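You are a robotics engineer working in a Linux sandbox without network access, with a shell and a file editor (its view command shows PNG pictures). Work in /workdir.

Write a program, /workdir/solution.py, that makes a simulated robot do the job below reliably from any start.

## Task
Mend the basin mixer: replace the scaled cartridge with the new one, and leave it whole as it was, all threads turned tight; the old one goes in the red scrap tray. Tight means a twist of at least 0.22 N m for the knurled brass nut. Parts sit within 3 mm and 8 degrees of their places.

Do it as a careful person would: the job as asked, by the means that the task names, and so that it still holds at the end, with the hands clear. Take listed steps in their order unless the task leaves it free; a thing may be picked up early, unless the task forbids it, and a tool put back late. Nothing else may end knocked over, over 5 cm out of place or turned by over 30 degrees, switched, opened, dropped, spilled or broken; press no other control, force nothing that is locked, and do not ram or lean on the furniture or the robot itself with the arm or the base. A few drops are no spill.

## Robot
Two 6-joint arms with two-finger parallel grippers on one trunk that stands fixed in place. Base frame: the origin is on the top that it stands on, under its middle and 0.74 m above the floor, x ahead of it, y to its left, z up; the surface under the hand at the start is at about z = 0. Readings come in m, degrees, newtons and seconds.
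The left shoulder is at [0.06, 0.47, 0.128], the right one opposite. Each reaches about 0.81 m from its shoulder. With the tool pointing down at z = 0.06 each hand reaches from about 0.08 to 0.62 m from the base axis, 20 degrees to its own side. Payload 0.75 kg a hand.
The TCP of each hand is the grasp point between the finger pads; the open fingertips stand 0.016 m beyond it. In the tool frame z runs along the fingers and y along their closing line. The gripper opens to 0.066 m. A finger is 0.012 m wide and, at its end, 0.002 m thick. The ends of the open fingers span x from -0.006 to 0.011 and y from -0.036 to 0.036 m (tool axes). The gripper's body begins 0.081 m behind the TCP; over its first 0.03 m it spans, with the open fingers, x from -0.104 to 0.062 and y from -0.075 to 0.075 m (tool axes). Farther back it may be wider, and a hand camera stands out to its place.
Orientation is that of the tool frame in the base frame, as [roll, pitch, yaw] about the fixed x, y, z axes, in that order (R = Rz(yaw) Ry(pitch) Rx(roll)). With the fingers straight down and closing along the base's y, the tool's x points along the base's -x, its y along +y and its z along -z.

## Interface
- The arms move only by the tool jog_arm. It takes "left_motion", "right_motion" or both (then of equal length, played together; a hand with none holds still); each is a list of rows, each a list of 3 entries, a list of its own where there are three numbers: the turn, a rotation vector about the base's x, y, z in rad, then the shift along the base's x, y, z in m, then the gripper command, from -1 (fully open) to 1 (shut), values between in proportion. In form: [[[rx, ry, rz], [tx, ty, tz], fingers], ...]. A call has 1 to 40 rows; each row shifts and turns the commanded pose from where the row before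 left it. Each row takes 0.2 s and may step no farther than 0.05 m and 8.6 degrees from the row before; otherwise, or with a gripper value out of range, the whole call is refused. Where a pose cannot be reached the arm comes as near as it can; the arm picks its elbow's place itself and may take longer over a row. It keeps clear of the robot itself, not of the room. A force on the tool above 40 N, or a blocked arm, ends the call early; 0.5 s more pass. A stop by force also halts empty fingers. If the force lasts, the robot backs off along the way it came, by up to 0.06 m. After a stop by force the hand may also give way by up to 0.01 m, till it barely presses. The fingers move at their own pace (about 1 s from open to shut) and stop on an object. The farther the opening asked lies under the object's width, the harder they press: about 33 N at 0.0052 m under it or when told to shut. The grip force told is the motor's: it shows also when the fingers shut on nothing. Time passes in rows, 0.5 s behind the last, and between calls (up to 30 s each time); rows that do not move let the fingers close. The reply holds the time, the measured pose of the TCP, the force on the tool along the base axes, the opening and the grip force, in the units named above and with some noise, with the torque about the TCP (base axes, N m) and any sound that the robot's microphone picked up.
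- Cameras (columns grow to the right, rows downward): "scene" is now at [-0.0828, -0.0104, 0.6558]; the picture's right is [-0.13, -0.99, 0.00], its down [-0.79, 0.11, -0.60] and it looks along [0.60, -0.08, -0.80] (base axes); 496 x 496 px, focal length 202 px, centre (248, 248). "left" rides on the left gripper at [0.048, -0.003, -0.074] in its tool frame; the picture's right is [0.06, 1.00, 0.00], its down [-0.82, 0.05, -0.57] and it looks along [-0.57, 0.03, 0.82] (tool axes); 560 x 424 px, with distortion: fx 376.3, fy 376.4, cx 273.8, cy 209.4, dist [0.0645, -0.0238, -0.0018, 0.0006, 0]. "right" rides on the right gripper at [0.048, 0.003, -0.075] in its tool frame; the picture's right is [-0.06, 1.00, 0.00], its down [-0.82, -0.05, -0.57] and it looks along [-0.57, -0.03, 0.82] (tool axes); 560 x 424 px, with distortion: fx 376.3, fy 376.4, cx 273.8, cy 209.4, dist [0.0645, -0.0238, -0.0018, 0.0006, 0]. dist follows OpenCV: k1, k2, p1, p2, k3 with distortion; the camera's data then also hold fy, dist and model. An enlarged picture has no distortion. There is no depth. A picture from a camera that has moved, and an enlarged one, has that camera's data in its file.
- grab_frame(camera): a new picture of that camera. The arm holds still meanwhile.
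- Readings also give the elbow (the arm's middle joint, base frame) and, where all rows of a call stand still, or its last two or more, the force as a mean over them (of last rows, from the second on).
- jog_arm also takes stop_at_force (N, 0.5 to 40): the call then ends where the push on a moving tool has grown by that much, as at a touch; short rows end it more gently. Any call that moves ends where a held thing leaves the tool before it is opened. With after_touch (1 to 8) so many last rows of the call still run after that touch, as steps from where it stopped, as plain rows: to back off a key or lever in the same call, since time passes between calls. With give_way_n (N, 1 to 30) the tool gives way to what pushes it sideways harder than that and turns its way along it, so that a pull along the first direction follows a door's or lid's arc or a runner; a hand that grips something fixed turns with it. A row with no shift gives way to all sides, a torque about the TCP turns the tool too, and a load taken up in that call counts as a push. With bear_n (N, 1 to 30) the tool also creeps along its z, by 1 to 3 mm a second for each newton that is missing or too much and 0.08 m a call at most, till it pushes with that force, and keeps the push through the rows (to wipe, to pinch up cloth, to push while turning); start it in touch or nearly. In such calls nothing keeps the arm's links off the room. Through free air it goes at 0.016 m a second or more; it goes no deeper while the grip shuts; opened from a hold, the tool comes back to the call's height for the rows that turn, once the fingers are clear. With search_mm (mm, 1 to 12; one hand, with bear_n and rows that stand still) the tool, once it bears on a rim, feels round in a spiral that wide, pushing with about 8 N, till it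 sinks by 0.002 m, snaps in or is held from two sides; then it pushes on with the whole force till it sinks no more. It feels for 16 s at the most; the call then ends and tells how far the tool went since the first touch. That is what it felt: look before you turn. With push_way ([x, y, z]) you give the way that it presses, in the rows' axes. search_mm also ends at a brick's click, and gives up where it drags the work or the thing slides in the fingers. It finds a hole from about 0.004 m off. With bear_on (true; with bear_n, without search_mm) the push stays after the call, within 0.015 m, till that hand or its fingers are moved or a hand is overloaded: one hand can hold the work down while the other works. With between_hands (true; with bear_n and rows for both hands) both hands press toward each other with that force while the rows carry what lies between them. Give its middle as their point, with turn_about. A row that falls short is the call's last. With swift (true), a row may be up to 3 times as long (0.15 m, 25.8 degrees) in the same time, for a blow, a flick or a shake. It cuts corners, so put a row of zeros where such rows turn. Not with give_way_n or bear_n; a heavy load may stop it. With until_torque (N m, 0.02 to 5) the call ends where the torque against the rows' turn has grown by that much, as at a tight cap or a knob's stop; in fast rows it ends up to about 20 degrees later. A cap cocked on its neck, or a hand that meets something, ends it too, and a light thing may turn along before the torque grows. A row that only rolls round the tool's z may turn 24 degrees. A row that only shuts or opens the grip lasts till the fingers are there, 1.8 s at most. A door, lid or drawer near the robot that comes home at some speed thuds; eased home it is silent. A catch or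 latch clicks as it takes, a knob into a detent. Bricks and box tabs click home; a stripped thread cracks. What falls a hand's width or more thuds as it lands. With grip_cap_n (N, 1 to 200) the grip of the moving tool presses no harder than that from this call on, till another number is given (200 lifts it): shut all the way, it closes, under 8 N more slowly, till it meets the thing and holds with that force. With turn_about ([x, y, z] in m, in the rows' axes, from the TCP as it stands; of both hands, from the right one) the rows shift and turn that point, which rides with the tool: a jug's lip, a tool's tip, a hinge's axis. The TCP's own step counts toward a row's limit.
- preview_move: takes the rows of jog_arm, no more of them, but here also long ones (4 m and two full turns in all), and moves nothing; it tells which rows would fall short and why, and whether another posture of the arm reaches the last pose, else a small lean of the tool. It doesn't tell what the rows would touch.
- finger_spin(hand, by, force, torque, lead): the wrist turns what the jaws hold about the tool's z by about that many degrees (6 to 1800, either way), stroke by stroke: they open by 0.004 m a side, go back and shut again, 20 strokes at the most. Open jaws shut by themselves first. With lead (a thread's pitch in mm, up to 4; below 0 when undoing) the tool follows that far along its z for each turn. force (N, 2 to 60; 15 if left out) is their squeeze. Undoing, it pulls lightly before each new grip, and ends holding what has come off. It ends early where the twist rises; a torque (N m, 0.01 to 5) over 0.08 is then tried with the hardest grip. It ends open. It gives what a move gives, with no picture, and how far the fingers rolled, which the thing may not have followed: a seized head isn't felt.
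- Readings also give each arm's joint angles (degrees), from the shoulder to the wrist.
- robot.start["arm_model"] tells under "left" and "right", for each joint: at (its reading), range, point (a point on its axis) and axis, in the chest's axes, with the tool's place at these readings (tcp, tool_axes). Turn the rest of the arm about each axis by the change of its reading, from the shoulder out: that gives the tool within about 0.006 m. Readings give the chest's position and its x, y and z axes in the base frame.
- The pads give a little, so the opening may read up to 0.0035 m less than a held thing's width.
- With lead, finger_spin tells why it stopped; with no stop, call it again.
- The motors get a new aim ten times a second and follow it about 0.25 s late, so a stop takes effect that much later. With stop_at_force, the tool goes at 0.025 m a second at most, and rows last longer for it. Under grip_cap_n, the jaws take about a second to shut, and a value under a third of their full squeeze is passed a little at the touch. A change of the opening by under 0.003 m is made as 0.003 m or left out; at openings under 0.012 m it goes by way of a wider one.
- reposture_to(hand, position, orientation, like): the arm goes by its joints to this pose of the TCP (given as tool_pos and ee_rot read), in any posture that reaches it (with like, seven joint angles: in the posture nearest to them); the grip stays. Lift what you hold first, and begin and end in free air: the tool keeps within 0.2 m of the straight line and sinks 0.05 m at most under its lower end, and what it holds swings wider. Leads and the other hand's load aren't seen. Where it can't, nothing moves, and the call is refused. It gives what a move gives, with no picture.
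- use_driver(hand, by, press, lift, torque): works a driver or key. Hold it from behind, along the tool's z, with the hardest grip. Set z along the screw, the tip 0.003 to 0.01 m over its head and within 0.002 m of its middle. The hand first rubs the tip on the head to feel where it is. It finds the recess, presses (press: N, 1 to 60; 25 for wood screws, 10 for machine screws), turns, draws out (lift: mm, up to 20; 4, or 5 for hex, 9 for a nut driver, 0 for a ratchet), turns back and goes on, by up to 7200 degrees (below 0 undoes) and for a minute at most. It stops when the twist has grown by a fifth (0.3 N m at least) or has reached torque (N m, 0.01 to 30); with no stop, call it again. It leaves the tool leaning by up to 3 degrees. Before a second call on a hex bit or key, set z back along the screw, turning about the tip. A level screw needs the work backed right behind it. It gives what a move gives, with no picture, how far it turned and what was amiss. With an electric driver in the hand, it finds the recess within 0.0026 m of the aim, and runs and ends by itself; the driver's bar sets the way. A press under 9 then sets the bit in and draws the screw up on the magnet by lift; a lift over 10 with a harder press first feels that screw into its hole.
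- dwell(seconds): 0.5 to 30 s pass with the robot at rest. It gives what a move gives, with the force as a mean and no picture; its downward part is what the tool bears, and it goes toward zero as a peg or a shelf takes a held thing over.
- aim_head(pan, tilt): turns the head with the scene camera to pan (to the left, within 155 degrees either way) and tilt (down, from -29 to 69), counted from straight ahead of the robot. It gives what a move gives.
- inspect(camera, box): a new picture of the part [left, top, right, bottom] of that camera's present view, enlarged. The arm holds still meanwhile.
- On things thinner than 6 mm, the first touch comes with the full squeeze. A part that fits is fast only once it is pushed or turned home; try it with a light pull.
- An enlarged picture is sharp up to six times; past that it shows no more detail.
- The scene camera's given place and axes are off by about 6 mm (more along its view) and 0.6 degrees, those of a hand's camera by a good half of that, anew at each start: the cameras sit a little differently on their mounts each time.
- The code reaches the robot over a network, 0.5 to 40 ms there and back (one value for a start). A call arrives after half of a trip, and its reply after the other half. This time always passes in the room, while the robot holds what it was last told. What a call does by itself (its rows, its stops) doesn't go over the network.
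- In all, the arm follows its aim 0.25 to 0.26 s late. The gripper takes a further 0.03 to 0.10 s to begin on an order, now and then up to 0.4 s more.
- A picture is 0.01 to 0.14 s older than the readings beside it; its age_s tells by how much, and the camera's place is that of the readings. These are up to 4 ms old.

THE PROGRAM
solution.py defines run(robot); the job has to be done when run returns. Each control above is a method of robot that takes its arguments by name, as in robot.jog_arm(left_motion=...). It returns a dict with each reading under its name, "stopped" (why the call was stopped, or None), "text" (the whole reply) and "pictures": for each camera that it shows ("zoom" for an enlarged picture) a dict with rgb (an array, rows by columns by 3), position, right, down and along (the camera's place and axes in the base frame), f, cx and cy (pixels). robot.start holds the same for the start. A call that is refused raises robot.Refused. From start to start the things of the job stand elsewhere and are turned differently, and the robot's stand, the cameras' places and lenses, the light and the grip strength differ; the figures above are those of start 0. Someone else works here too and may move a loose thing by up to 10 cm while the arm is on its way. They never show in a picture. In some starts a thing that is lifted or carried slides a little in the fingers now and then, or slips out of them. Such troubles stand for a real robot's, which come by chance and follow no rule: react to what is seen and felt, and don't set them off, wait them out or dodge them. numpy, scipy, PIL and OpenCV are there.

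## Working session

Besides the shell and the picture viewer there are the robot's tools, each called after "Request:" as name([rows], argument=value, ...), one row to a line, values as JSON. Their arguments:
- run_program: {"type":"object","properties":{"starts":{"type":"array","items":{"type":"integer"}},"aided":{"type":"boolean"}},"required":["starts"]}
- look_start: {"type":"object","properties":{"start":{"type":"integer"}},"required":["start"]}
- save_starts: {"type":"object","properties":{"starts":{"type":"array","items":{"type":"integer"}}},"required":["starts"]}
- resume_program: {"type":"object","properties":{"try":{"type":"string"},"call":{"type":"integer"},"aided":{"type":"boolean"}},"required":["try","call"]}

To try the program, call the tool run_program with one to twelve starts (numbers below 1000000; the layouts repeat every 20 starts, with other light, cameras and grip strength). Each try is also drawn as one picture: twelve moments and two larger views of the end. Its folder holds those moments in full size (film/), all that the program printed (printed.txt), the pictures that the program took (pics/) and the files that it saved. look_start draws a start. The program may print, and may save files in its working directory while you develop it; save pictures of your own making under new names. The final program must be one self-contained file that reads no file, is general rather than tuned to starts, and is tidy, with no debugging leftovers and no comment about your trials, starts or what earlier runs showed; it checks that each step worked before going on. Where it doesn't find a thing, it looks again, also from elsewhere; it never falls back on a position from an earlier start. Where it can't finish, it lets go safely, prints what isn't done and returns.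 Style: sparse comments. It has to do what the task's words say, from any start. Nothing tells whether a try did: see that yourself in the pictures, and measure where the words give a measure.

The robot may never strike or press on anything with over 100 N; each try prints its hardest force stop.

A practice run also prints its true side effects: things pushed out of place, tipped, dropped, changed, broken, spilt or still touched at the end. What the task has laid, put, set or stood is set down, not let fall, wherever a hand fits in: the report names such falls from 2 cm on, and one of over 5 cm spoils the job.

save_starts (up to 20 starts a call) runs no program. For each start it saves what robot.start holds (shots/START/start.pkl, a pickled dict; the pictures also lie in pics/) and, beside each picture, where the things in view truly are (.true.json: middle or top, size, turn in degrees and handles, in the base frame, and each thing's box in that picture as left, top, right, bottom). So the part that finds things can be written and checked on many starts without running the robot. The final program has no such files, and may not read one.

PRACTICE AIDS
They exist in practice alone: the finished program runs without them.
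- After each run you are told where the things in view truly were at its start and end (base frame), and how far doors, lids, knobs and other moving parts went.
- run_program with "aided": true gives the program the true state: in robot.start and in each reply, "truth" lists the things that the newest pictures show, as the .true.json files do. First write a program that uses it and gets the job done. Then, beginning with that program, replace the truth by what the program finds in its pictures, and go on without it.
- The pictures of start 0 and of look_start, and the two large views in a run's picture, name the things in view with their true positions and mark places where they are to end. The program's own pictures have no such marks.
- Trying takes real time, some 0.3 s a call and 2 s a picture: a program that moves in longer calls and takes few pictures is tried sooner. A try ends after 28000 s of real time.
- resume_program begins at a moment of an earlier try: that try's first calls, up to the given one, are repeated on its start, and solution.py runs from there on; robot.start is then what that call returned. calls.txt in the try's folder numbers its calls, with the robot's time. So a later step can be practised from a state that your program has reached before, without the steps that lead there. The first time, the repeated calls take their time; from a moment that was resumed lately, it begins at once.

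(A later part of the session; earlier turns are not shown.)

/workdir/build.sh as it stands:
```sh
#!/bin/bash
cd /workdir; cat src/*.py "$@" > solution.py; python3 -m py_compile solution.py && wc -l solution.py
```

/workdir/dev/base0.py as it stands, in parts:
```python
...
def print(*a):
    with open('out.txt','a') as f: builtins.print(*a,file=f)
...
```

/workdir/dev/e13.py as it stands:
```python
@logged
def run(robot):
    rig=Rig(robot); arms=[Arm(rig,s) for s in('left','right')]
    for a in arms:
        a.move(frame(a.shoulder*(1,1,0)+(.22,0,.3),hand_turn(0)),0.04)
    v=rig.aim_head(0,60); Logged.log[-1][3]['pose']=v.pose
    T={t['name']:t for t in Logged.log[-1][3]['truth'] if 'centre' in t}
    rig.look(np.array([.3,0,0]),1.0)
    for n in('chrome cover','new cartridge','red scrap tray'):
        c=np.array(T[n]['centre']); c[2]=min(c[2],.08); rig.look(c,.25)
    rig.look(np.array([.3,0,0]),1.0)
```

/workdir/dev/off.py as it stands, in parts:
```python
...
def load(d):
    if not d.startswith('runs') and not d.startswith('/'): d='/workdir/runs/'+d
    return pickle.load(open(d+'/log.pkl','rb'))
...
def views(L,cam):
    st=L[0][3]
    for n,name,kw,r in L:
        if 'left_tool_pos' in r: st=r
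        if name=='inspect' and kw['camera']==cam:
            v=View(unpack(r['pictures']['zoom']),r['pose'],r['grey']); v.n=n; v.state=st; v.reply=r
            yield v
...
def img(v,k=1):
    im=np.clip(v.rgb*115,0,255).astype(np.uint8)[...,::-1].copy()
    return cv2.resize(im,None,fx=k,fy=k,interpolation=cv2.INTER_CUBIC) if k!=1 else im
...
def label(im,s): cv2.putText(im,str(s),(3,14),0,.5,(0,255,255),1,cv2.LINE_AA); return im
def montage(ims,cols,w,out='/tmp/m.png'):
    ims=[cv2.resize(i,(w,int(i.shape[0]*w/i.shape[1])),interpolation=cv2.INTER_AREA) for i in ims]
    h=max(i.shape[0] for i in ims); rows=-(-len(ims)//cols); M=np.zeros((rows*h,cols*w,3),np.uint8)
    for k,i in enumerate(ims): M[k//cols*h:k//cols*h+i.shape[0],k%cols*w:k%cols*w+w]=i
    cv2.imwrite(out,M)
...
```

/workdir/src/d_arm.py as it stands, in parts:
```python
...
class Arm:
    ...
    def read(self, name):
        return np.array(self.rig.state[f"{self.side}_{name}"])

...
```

Request:
run_program(starts=[100,101,102,103,104,105,106,107,108,109], aided=true)

```text
start 100: the program ran to its end; ended at 6 s after 7 calls; force stops 0; side effects: none; picture: runs/017_start100/film.png
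truly, at the start (base frame, m): new cartridge middle [0.222, 0.197, 0.035], turned 33.0 degrees; chrome cover middle [0.305, 0.1, 0.138], turned -90.0 degrees; mixer lever middle [0.305, 0.135, 0.167], turned -90.0 degrees; red scrap tray top [0.325, -0.084, 0.004], turned 122.0 degrees; mixer leaflet middle [0.592, 0.207, 0.133], turned -75.0 degrees
truly, at the end (base frame, m): new cartridge middle [0.222, 0.197, 0.035], turned 33.0 degrees; chrome cover middle [0.305, 0.1, 0.138], turned -90.0 degrees; mixer lever middle [0.305, 0.135, 0.167], turned -90.0 degrees; red scrap tray top [0.325, -0.084, 0.004], turned 122.0 degrees
EXC Traceback (most recent call last):
  File "solution.py", line 731, in run
    try: fn(Logged(robot))
         ~~^^^^^^^^^^^^^^^
  File "solution.py", line 745, in run
    c=np.array(T[n]['centre']); c[2]=min(c[2],.08); rig.look(c,.25)
               ~^^^
KeyError: 'red scrap tray'

start 101: the program ran to its end; ended at 12 s after 9 calls; force stops 0; side effects: none; picture: runs/017_start101/film.png
truly, at the start (base frame, m): new cartridge middle [0.224, -0.046, 0.035], turned -108.0 degrees; chrome cover middle [0.255, 0.1, 0.138], turned -90.0 degrees; mixer lever middle [0.255, 0.134, 0.167], turned -90.0 degrees; red scrap tray top [0.317, -0.141, 0.004], turned 6.0 degrees; red scrap tray middle [0.317, -0.141, 0.014], turned 6.0 degrees; mixer leaflet middle [0.595, 0.071, 0.133], turned -72.0 degrees
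truly, at the end (base frame, m): new cartridge middle [0.224, -0.046, 0.035], turned -108.0 degrees; chrome cover middle [0.255, 0.1, 0.138], turned -90.0 degrees; mixer lever middle [0.255, 0.134, 0.167], turned -90.0 degrees; red scrap tray top [0.317, -0.141, 0.004], turned 6.0 degrees; red scrap tray middle [0.317, -0.141, 0.014], turned 6.0 degrees

start 102: the program ran to its end; ended at 12 s after 7 calls; force stops 0; side effects: none; picture: runs/017_start102/film.png
truly, at the start (base frame, m): new cartridge middle [0.141, -0.145, 0.035], turned -60.0 degrees; chrome cover middle [0.305, 0.05, 0.138], turned -90.0 degrees; mixer lever middle [0.305, 0.084, 0.167], turned -90.0 degrees; red scrap tray top [0.37, -0.125, 0.004], turned 111.0 degrees; red scrap tray middle [0.37, -0.125, 0.014], turned 111.0 degrees; mixer leaflet middle [0.605, -0.032, 0.133], turned -79.0 degrees
truly, at the end (base frame, m): new cartridge middle [0.141, -0.145, 0.035], turned -60.0 degrees; chrome cover middle [0.305, 0.05, 0.138], turned -90.0 degrees; mixer lever middle [0.305, 0.084, 0.167], turned -90.0 degrees; red scrap tray top [0.37, -0.125, 0.004], turned 111.0 degrees
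EXC Traceback (most recent call last):
  File "solution.py", line 731, in run
    try: fn(Logged(robot))
         ~~^^^^^^^^^^^^^^^
  File "solution.py", line 745, in run
    c=np.array(T[n]['centre']); c[2]=min(c[2],.08); rig.look(c,.25)
               ~^^^
KeyError: 'red scrap tray'

start 103: the program ran to its end; ended at 7 s after 7 calls; force stops 0; side effects: none; picture: runs/017_start103/film.png
truly, at the start (base frame, m): new cartridge middle [0.166, -0.062, 0.035], turned 51.0 degrees; chrome cover middle [0.305, 0.1, 0.138], turned -90.0 degrees; mixer lever middle [0.305, 0.135, 0.167], turned -90.0 degrees; red scrap tray top [0.354, -0.111, 0.004], turned -179.0 degrees; mixer leaflet middle [0.627, 0.04, 0.133], turned -108.0 degrees; red scrap tray middle [0.354, -0.111, 0.014], turned -179.0 degrees
truly, at the end (base frame, m): new cartridge middle [0.166, -0.062, 0.035], turned 51.0 degrees; chrome cover middle [0.305, 0.1, 0.138], turned -90.0 degrees; mixer lever middle [0.305, 0.135, 0.167], turned -90.0 degrees; red scrap tray top [0.354, -0.111, 0.004], turned -179.0 degrees
EXC Traceback (most recent call last):
  File "solution.py", line 731, in run
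    try: fn(Logged(robot))
         ~~^^^^^^^^^^^^^^^
  File "solution.py", line 745, in run
    c=np.array(T[n]['centre']); c[2]=min(c[2],.08); rig.look(c,.25)
               ~^^^
KeyError: 'red scrap tray'

start 104: the program ran to its end; ended at 7 s after 9 calls; force stops 0; side effects: none; picture: runs/017_start104/film.png
truly, at the start (base frame, m): new cartridge middle [0.321, -0.054, 0.035], turned 108.0 degrees; chrome cover middle [0.205, 0.1, 0.138], turned -90.0 degrees; mixer lever middle [0.205, 0.135, 0.167], turned -90.0 degrees; red scrap tray top [0.296, -0.192, 0.004], turned -87.0 degrees; mixer leaflet middle [0.527, 0.071, 0.133], turned -108.0 degrees; red scrap tray middle [0.296, -0.192, 0.014], turned -87.0 degrees
truly, at the end (base frame, m): new cartridge middle [0.321, -0.054, 0.035], turned 108.0 degrees; chrome cover middle [0.205, 0.1, 0.138], turned -90.0 degrees; mixer lever middle [0.205, 0.135, 0.167], turned -90.0 degrees; red scrap tray top [0.296, -0.192, 0.004], turned -87.0 degrees; red scrap tray middle [0.296, -0.192, 0.014], turned -87.0 degrees

start 105: the program ran to its end; ended at 12 s after 7 calls; force stops 0; side effects: none; picture: runs/017_start105/film.png
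truly, at the start (base frame, m): new cartridge middle [0.238, -0.097, 0.035], turned -151.0 degrees; chrome cover middle [0.305, 0.1, 0.138], turned -90.0 degrees; mixer lever middle [0.305, 0.134, 0.167], turned -90.0 degrees; red scrap tray top [0.429, -0.086, 0.004], turned -7.0 degrees; red scrap tray middle [0.429, -0.086, 0.014], turned -7.0 degrees; mixer leaflet middle [0.629, 0.199, 0.133], turned -89.0 degrees
truly, at the end (base frame, m): new cartridge middle [0.238, -0.097, 0.035], turned -151.0 degrees; chrome cover middle [0.305, 0.1, 0.138], turned -90.0 degrees; mixer lever middle [0.305, 0.134, 0.167], turned -90.0 degrees; red scrap tray top [0.429, -0.086, 0.004], turned -7.0 degrees
EXC Traceback (most recent call last):
  File "solution.py", line 731, in run
    try: fn(Logged(robot))
         ~~^^^^^^^^^^^^^^^
  File "solution.py", line 745, in run
    c=np.array(T[n]['centre']); c[2]=min(c[2],.08); rig.look(c,.25)
               ~^^^
KeyError: 'red scrap tray'

start 106: the program ran to its end; ended at 13 s after 7 calls; force stops 0; side effects: none; picture: runs/017_start106/film.png
truly, at the start (base frame, m): new cartridge middle [0.242, -0.127, 0.035], turned 173.0 degrees; chrome cover middle [0.255, 0.05, 0.138], turned -90.0 degrees; mixer lever middle [0.255, 0.084, 0.167], turned -90.0 degrees; red scrap tray top [0.127, -0.015, 0.004], turned 94.0 degrees; mixer leaflet middle [0.516, -0.078, 0.133], turned -109.0 degrees; red scrap tray middle [0.127, -0.015, 0.014], turned 94.0 degrees
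truly, at the end (base frame, m): new cartridge middle [0.242, -0.127, 0.035], turned 173.0 degrees; chrome cover middle [0.255, 0.05, 0.138], turned -90.0 degrees; mixer lever middle [0.255, 0.084, 0.167], turned -90.0 degrees; red scrap tray top [0.127, -0.015, 0.004], turned 94.0 degrees
EXC Traceback (most recent call last):
  File "solution.py", line 731, in run
    try: fn(Logged(robot))
         ~~^^^^^^^^^^^^^^^
  File "solution.py", line 745, in run
    c=np.array(T[n]['centre']); c[2]=min(c[2],.08); rig.look(c,.25)
               ~^^^
KeyError: 'red scrap tray'

start 107: the program ran to its end; ended at 12 s after 7 calls; force stops 0; side effects: none; picture: runs/017_start107/film.png
truly, at the start (base frame, m): new cartridge middle [0.169, -0.193, 0.035], turned 16.0 degrees; chrome cover middle [0.305, 0.1, 0.138], turned -90.0 degrees; mixer lever middle [0.305, 0.134, 0.167], turned -90.0 degrees; red scrap tray top [0.393, -0.067, 0.004], turned 84.0 degrees; red scrap tray middle [0.393, -0.067, 0.014], turned 84.0 degrees; mixer leaflet middle [0.668, 0.108, 0.133], turned -93.0 degrees
truly, at the end (base frame, m): new cartridge middle [0.169, -0.193, 0.035], turned 16.0 degrees; chrome cover middle [0.305, 0.1, 0.138], turned -90.0 degrees; mixer lever middle [0.305, 0.134, 0.167], turned -90.0 degrees; red scrap tray top [0.393, -0.067, 0.004], turned 84.0 degrees
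EXC Traceback (most recent call last):
  File "solution.py", line 731, in run
    try: fn(Logged(robot))
         ~~^^^^^^^^^^^^^^^
  File "solution.py", line 745, in run
    c=np.array(T[n]['centre']); c[2]=min(c[2],.08); rig.look(c,.25)
               ~^^^
KeyError: 'red scrap tray'

start 108: the program ran to its end; ended at 6 s after 7 calls; force stops 0; side effects: none; picture: runs/017_start108/film.png
truly, at the start (base frame, m): new cartridge middle [0.133, 0.015, 0.035], turned -48.0 degrees; chrome cover middle [0.155, 0.15, 0.138], turned -90.0 degrees; mixer lever middle [0.155, 0.185, 0.167], turned -90.0 degrees; red scrap tray top [0.198, -0.118, 0.004], turned -80.0 degrees; mixer leaflet middle [0.472, 0.07, 0.133], turned -84.0 degrees
truly, at the end (base frame, m): new cartridge middle [0.133, 0.015, 0.035], turned -48.0 degrees; chrome cover middle [0.155, 0.15, 0.138], turned -90.0 degrees; mixer lever middle [0.155, 0.185, 0.167], turned -90.0 degrees; red scrap tray top [0.198, -0.118, 0.004], turned -80.0 degrees
EXC Traceback (most recent call last):
  File "solution.py", line 731, in run
    try: fn(Logged(robot))
         ~~^^^^^^^^^^^^^^^
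  File "solution.py", line 745, in run
    c=np.array(T[n]['centre']); c[2]=min(c[2],.08); rig.look(c,.25)
               ~^^^
KeyError: 'red scrap tray'

start 109: the program ran to its end; ended at 12 s after 7 calls; force stops 0; side effects: none; picture: runs/017_start109/film.png
truly, at the start (base frame, m): new cartridge middle [0.148, 0.006, 0.035], turned -120.0 degrees; chrome cover middle [0.255, 0.1, 0.138], turned -90.0 degrees; mixer lever middle [0.255, 0.134, 0.167], turned -90.0 degrees; red scrap tray top [0.292, -0.121, 0.004], turned -65.0 degrees; red scrap tray middle [0.292, -0.121, 0.014], turned -65.0 degrees; mixer leaflet middle [0.528, -0.01, 0.133], turned -89.0 degrees
truly, at the end (base frame, m): new cartridge middle [0.148, 0.006, 0.035], turned -120.0 degrees; chrome cover middle [0.255, 0.1, 0.138], turned -90.0 degrees; mixer lever middle [0.255, 0.134, 0.167], turned -90.0 degrees; red scrap tray top [0.292, -0.121, 0.004], turned -65.0 degrees
EXC Traceback (most recent call last):
  File "solution.py", line 731, in run
    try: fn(Logged(robot))
         ~~^^^^^^^^^^^^^^^
  File "solution.py", line 745, in run
    c=np.array(T[n]['centre']); c[2]=min(c[2],.08); rig.look(c,.25)
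               ~^^^
KeyError: 'red scrap tray'
```

```bash
cd /workdir && python3 - <<'E'
exec(open('dev/off.py').read())
L=load('017_start100')
for t in L[4][3]['truth']: print(t)
E
sed -i "s/ if 'centre' in t}/}/; s/T\[n\]\['centre'\]/T[n].get('centre',T[n].get('top'))/" dev/e13.py; ./build.sh dev/harness.py dev/e13.py
```

```text
{'name': 'new cartridge', 'centre': [0.222, 0.197, 0.035], 'size': [0.035, 0.035, 0.07], 'yaw': 33.0, 'tilt': 0, 'foot_top_z': [0.0, 0.07]}
{'name': 'chrome cover', 'centre': [0.305, 0.1, 0.138], 'size': [0.054, 0.054, 0.028], 'yaw': -90.0, 'tilt': 0, 'foot_top_z': [0.124, 0.152]}
{'name': 'mixer lever', 'centre': [0.305, 0.135, 0.167], 'size': [0.107, 0.038, 0.027], 'yaw': -90.0, 'tilt': 0, 'foot_top_z': [0.153, 0.18]}
{'name': 'red scrap tray', 'top': [0.325, -0.084, 0.004], 'size': [0.124, 0.094], 'yaw': 122.0}
746 solution.py
```

Request:
run_program(starts=[110,111,112,113,114,115,116,117,118,119], aided=true)

```text
start 110: the program ran to its end; ended at 4 s after 9 calls; force stops 0; side effects: none; picture: runs/018_start110/film.png
truly, at the start (base frame, m): new cartridge middle [0.324, 0.224, 0.035], turned -108.0 degrees; chrome cover middle [0.255, 0.15, 0.138], turned -90.0 degrees; mixer lever middle [0.255, 0.185, 0.167], turned -90.0 degrees; red scrap tray top [0.354, 0.002, 0.004], turned -115.0 degrees
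truly, at the end (base frame, m): new cartridge middle [0.324, 0.224, 0.035], turned -108.0 degrees; chrome cover middle [0.255, 0.15, 0.138], turned -90.0 degrees; mixer lever middle [0.255, 0.185, 0.167], turned -90.0 degrees; red scrap tray top [0.354, 0.002, 0.004], turned -115.0 degrees

start 111: the program ran to its end; ended at 12 s after 9 calls; force stops 0; side effects: none; picture: runs/018_start111/film.png
truly, at the start (base frame, m): new cartridge middle [0.21, -0.139, 0.035], turned -61.0 degrees; chrome cover middle [0.305, 0.15, 0.138], turned -90.0 degrees; mixer lever middle [0.305, 0.184, 0.167], turned -90.0 degrees; red scrap tray top [0.474, -0.111, 0.004], turned -64.0 degrees; red scrap tray middle [0.474, -0.111, 0.014], turned -64.0 degrees; mixer leaflet middle [0.63, 0.25, 0.133], turned -76.0 degrees
truly, at the end (base frame, m): new cartridge middle [0.21, -0.139, 0.035], turned -61.0 degrees; chrome cover middle [0.305, 0.15, 0.138], turned -90.0 degrees; mixer lever middle [0.305, 0.184, 0.167], turned -90.0 degrees; red scrap tray top [0.474, -0.111, 0.004], turned -64.0 degrees

start 112: the program ran to its end; ended at 13 s after 9 calls; force stops 0; side effects: none; picture: runs/018_start112/film.png
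truly, at the start (base frame, m): new cartridge middle [0.159, -0.109, 0.035], turned -164.0 degrees; chrome cover middle [0.255, 0.05, 0.138], turned -90.0 degrees; mixer lever middle [0.255, 0.084, 0.167], turned -90.0 degrees; red scrap tray top [0.347, -0.141, 0.004], turned -68.0 degrees; red scrap tray middle [0.347, -0.141, 0.014], turned -68.0 degrees; mixer leaflet middle [0.617, -0.06, 0.133], turned -76.0 degrees
truly, at the end (base frame, m): new cartridge middle [0.159, -0.109, 0.035], turned -164.0 degrees; chrome cover middle [0.255, 0.05, 0.138], turned -90.0 degrees; mixer lever middle [0.255, 0.084, 0.167], turned -90.0 degrees; red scrap tray top [0.347, -0.141, 0.004], turned -68.0 degrees; red scrap tray middle [0.347, -0.141, 0.014], turned -68.0 degrees

start 113: the program ran to its end; ended at 7 s after 9 calls; force stops 0; side effects: none; picture: runs/018_start113/film.png
truly, at the start (base frame, m): new cartridge middle [0.198, 0.016, 0.035], turned 28.0 degrees; chrome cover middle [0.305, 0.1, 0.138], turned -90.0 degrees; mixer lever middle [0.305, 0.135, 0.167], turned -90.0 degrees; red scrap tray top [0.446, -0.044, 0.004], turned 67.0 degrees; red scrap tray middle [0.446, -0.044, 0.014], turned 67.0 degrees; mixer leaflet middle [0.654, 0.121, 0.133], turned -91.0 degrees
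truly, at the end (base frame, m): new cartridge middle [0.198, 0.016, 0.035], turned 28.0 degrees; chrome cover middle [0.305, 0.1, 0.138], turned -90.0 degrees; mixer lever middle [0.305, 0.135, 0.167], turned -90.0 degrees; red scrap tray top [0.446, -0.044, 0.004], turned 67.0 degrees

start 114: the program ran to its end; ended at 12 s after 9 calls; force stops 0; side effects: none; picture: runs/018_start114/film.png
truly, at the start (base frame, m): new cartridge middle [0.417, -0.12, 0.035], turned 13.0 degrees; chrome cover middle [0.305, 0.0, 0.138], turned -90.0 degrees; mixer lever middle [0.305, 0.035, 0.167], turned -90.0 degrees; red scrap tray top [0.277, -0.188, 0.004], turned -106.0 degrees; red scrap tray middle [0.277, -0.188, 0.014], turned -106.0 degrees; mixer leaflet middle [0.609, -0.002, 0.133], turned -87.0 degrees
truly, at the end (base frame, m): new cartridge middle [0.417, -0.12, 0.035], turned 13.0 degrees; chrome cover middle [0.305, 0.0, 0.138], turned -90.0 degrees; mixer lever middle [0.305, 0.035, 0.167], turned -90.0 degrees; red scrap tray top [0.277, -0.188, 0.004], turned -106.0 degrees; red scrap tray middle [0.277, -0.188, 0.014], turned -106.0 degrees

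start 115: the program ran to its end; ended at 13 s after 9 calls; force stops 0; side effects: none; picture: runs/018_start115/film.png
truly, at the start (base frame, m): new cartridge middle [0.384, -0.25, 0.035], turned -8.0 degrees; chrome cover middle [0.305, 0.05, 0.138], turned -90.0 degrees; mixer lever middle [0.305, 0.085, 0.167], turned -90.0 degrees; red scrap tray top [0.246, -0.107, 0.004], turned 159.0 degrees; red scrap tray middle [0.246, -0.107, 0.014], turned 159.0 degrees; mixer leaflet middle [0.601, 0.08, 0.133], turned -106.0 degrees
truly, at the end (base frame, m): new cartridge middle [0.384, -0.25, 0.035], turned -8.0 degrees; chrome cover middle [0.305, 0.05, 0.138], turned -90.0 degrees; mixer lever middle [0.305, 0.085, 0.167], turned -90.0 degrees; red scrap tray top [0.246, -0.107, 0.004], turned 159.0 degrees

start 116: the program ran to its end; ended at 13 s after 9 calls; force stops 0; side effects: none; picture: runs/018_start116/film.png
truly, at the start (base frame, m): new cartridge middle [0.214, -0.142, 0.035], turned -88.0 degrees; chrome cover middle [0.255, 0.05, 0.138], turned -90.0 degrees; mixer lever middle [0.255, 0.084, 0.167], turned -90.0 degrees; red scrap tray top [0.341, -0.215, 0.004], turned -80.0 degrees; red scrap tray middle [0.341, -0.215, 0.014], turned -80.0 degrees; mixer leaflet middle [0.573, -0.075, 0.133], turned -81.0 degrees
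truly, at the end (base frame, m): new cartridge middle [0.214, -0.142, 0.035], turned -88.0 degrees; chrome cover middle [0.255, 0.05, 0.138], turned -90.0 degrees; mixer lever middle [0.255, 0.084, 0.167], turned -90.0 degrees; red scrap tray top [0.341, -0.215, 0.004], turned -80.0 degrees; red scrap tray middle [0.341, -0.215, 0.014], turned -80.0 degrees

start 117: the program ran to its end; ended at 12 s after 9 calls; force stops 0; side effects: none; picture: runs/018_start117/film.png
truly, at the start (base frame, m): new cartridge middle [0.206, -0.017, 0.035], turned 164.0 degrees; chrome cover middle [0.305, 0.1, 0.138], turned -90.0 degrees; mixer lever middle [0.305, 0.134, 0.167], turned -90.0 degrees; red scrap tray top [0.456, -0.106, 0.004], turned 126.0 degrees; mixer leaflet middle [0.533, 0.222, 0.133], turned -102.0 degrees; red scrap tray middle [0.456, -0.106, 0.014], turned 126.0 degrees
truly, at the end (base frame, m): new cartridge middle [0.206, -0.017, 0.035], turned 164.0 degrees; chrome cover middle [0.305, 0.1, 0.138], turned -90.0 degrees; mixer lever middle [0.305, 0.134, 0.167], turned -90.0 degrees; red scrap tray top [0.456, -0.106, 0.004], turned 126.0 degrees; mixer leaflet middle [0.533, 0.222, 0.133], turned -102.0 degrees

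start 118: the program ran to its end; ended at 6 s after 9 calls; force stops 0; side effects: none; picture: runs/018_start118/film.png
truly, at the start (base frame, m): new cartridge middle [0.468, 0.125, 0.035], turned 82.0 degrees; chrome cover middle [0.305, 0.1, 0.138], turned -90.0 degrees; mixer lever middle [0.305, 0.135, 0.167], turned -90.0 degrees; red scrap tray top [0.25, -0.142, 0.004], turned 101.0 degrees
truly, at the end (base frame, m): new cartridge middle [0.468, 0.125, 0.035], turned 82.0 degrees; chrome cover middle [0.305, 0.1, 0.138], turned -90.0 degrees; mixer lever middle [0.305, 0.135, 0.167], turned -90.0 degrees; red scrap tray top [0.25, -0.142, 0.004], turned 101.0 degrees; red scrap tray middle [0.25, -0.142, 0.014], turned 101.0 degrees

start 119: the program ran to its end; ended at 7 s after 9 calls; force stops 0; side effects: none; picture: runs/018_start119/film.png
truly, at the start (base frame, m): new cartridge middle [0.2, 0.04, 0.035], turned -119.0 degrees; chrome cover middle [0.305, 0.1, 0.138], turned -90.0 degrees; mixer lever middle [0.305, 0.135, 0.167], turned -90.0 degrees; red scrap tray top [0.321, -0.082, 0.004], turned 169.0 degrees; red scrap tray middle [0.321, -0.082, 0.014], turned 169.0 degrees; mixer leaflet middle [0.628, 0.027, 0.133], turned -88.0 degrees
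truly, at the end (base frame, m): new cartridge middle [0.2, 0.04, 0.035], turned -119.0 degrees; chrome cover middle [0.305, 0.1, 0.138], turned -90.0 degrees; mixer lever middle [0.305, 0.135, 0.167], turned -90.0 degrees; red scrap tray top [0.321, -0.082, 0.004], turned 169.0 degrees
```

```bash
cd /workdir && cat > dev/a16.py <<'E'
exec(open('/workdir/dev/off.py').read())
ims=[]
for d in sorted(glob.glob('runs/01[78]_*')):
    L=load(d); v=next(views(L,'scene')); ims.append(label(img(v),d[-3:]))
montage(ims,5,390)
E
python3 dev/a16.py
```

```text
(no output)
```

View /tmp/m.png

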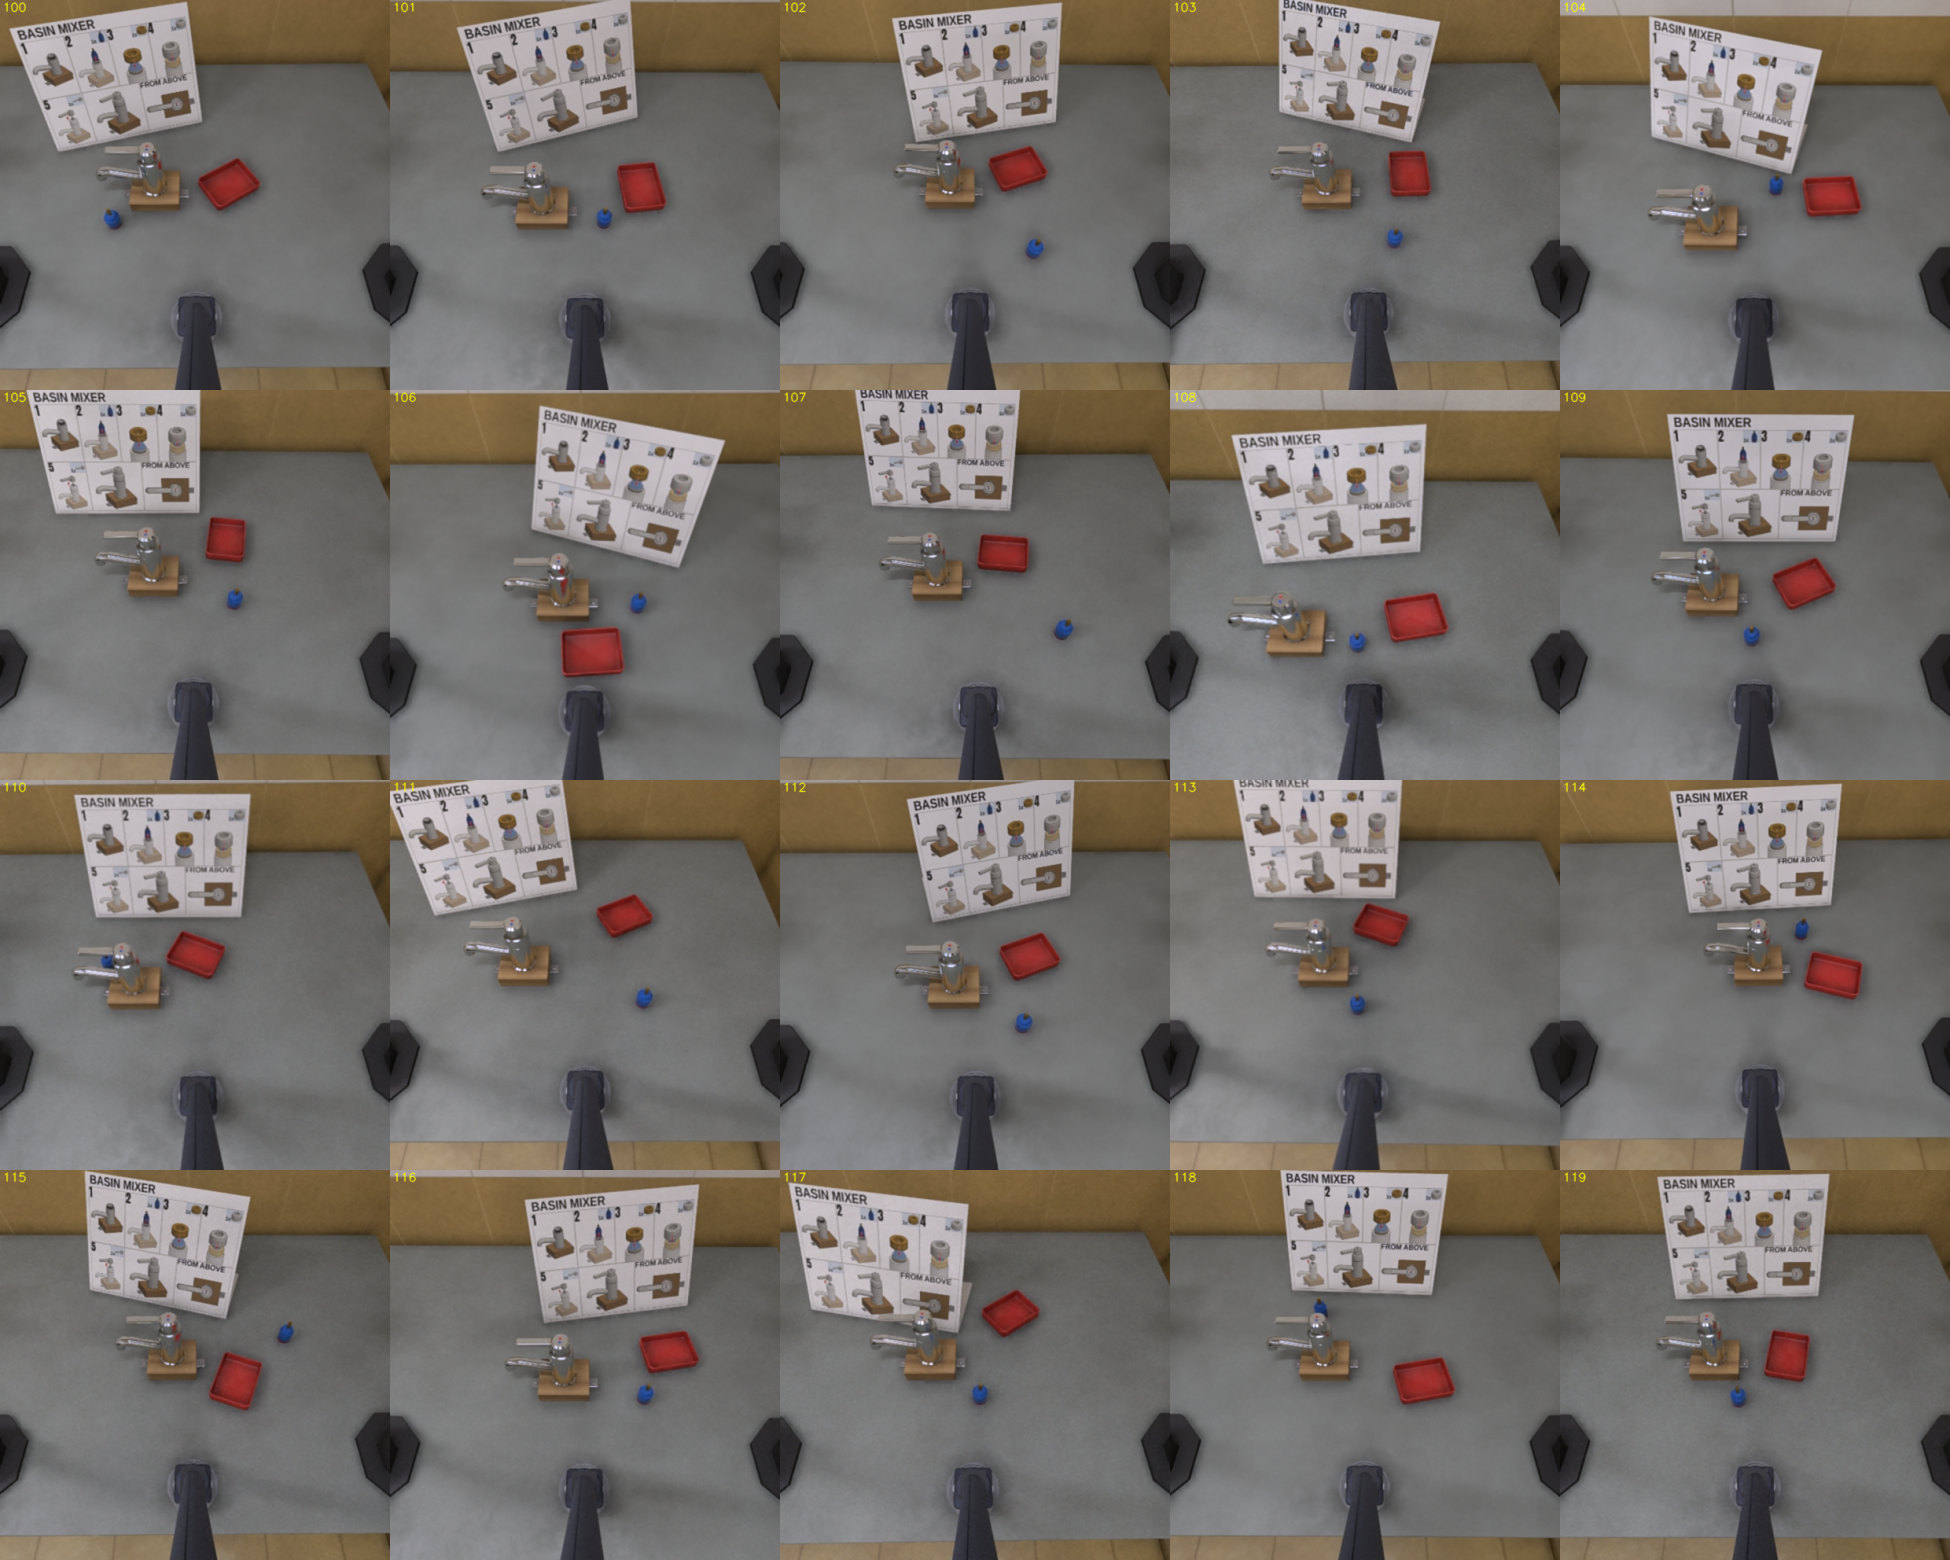

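```bash
cd /workdir && python3 - <<'E'
exec(open('/workdir/dev/off.py').read())
ims=[]
for d in ['018_start110','018_start117','018_start118']:
    L=load(d); V=list(views(L,'scene'))
    for v in V[1:4]: ims.append(label(img(v),d[-3:]))
    df=abs(V[0].rgb*V[0].grey-V[4].rgb*V[4].grey)/V[0].grey; print(V[0].size,V[0].f,df.mean(),np.percentile(df,[99,99.9,100]))
    ims.append(np.clip(df*1000,0,255).astype(np.uint8))
montage(ims,4,490)
E
```

```text
[496 496] 374.8 0.012550407 [0.041  0.0538 0.243 ]
[496 496] 374.5 0.01442687 [0.0469 0.0611 0.1821]
[496 496] 374.6 0.0071627325 [0.0247 0.0454 0.4902]
```

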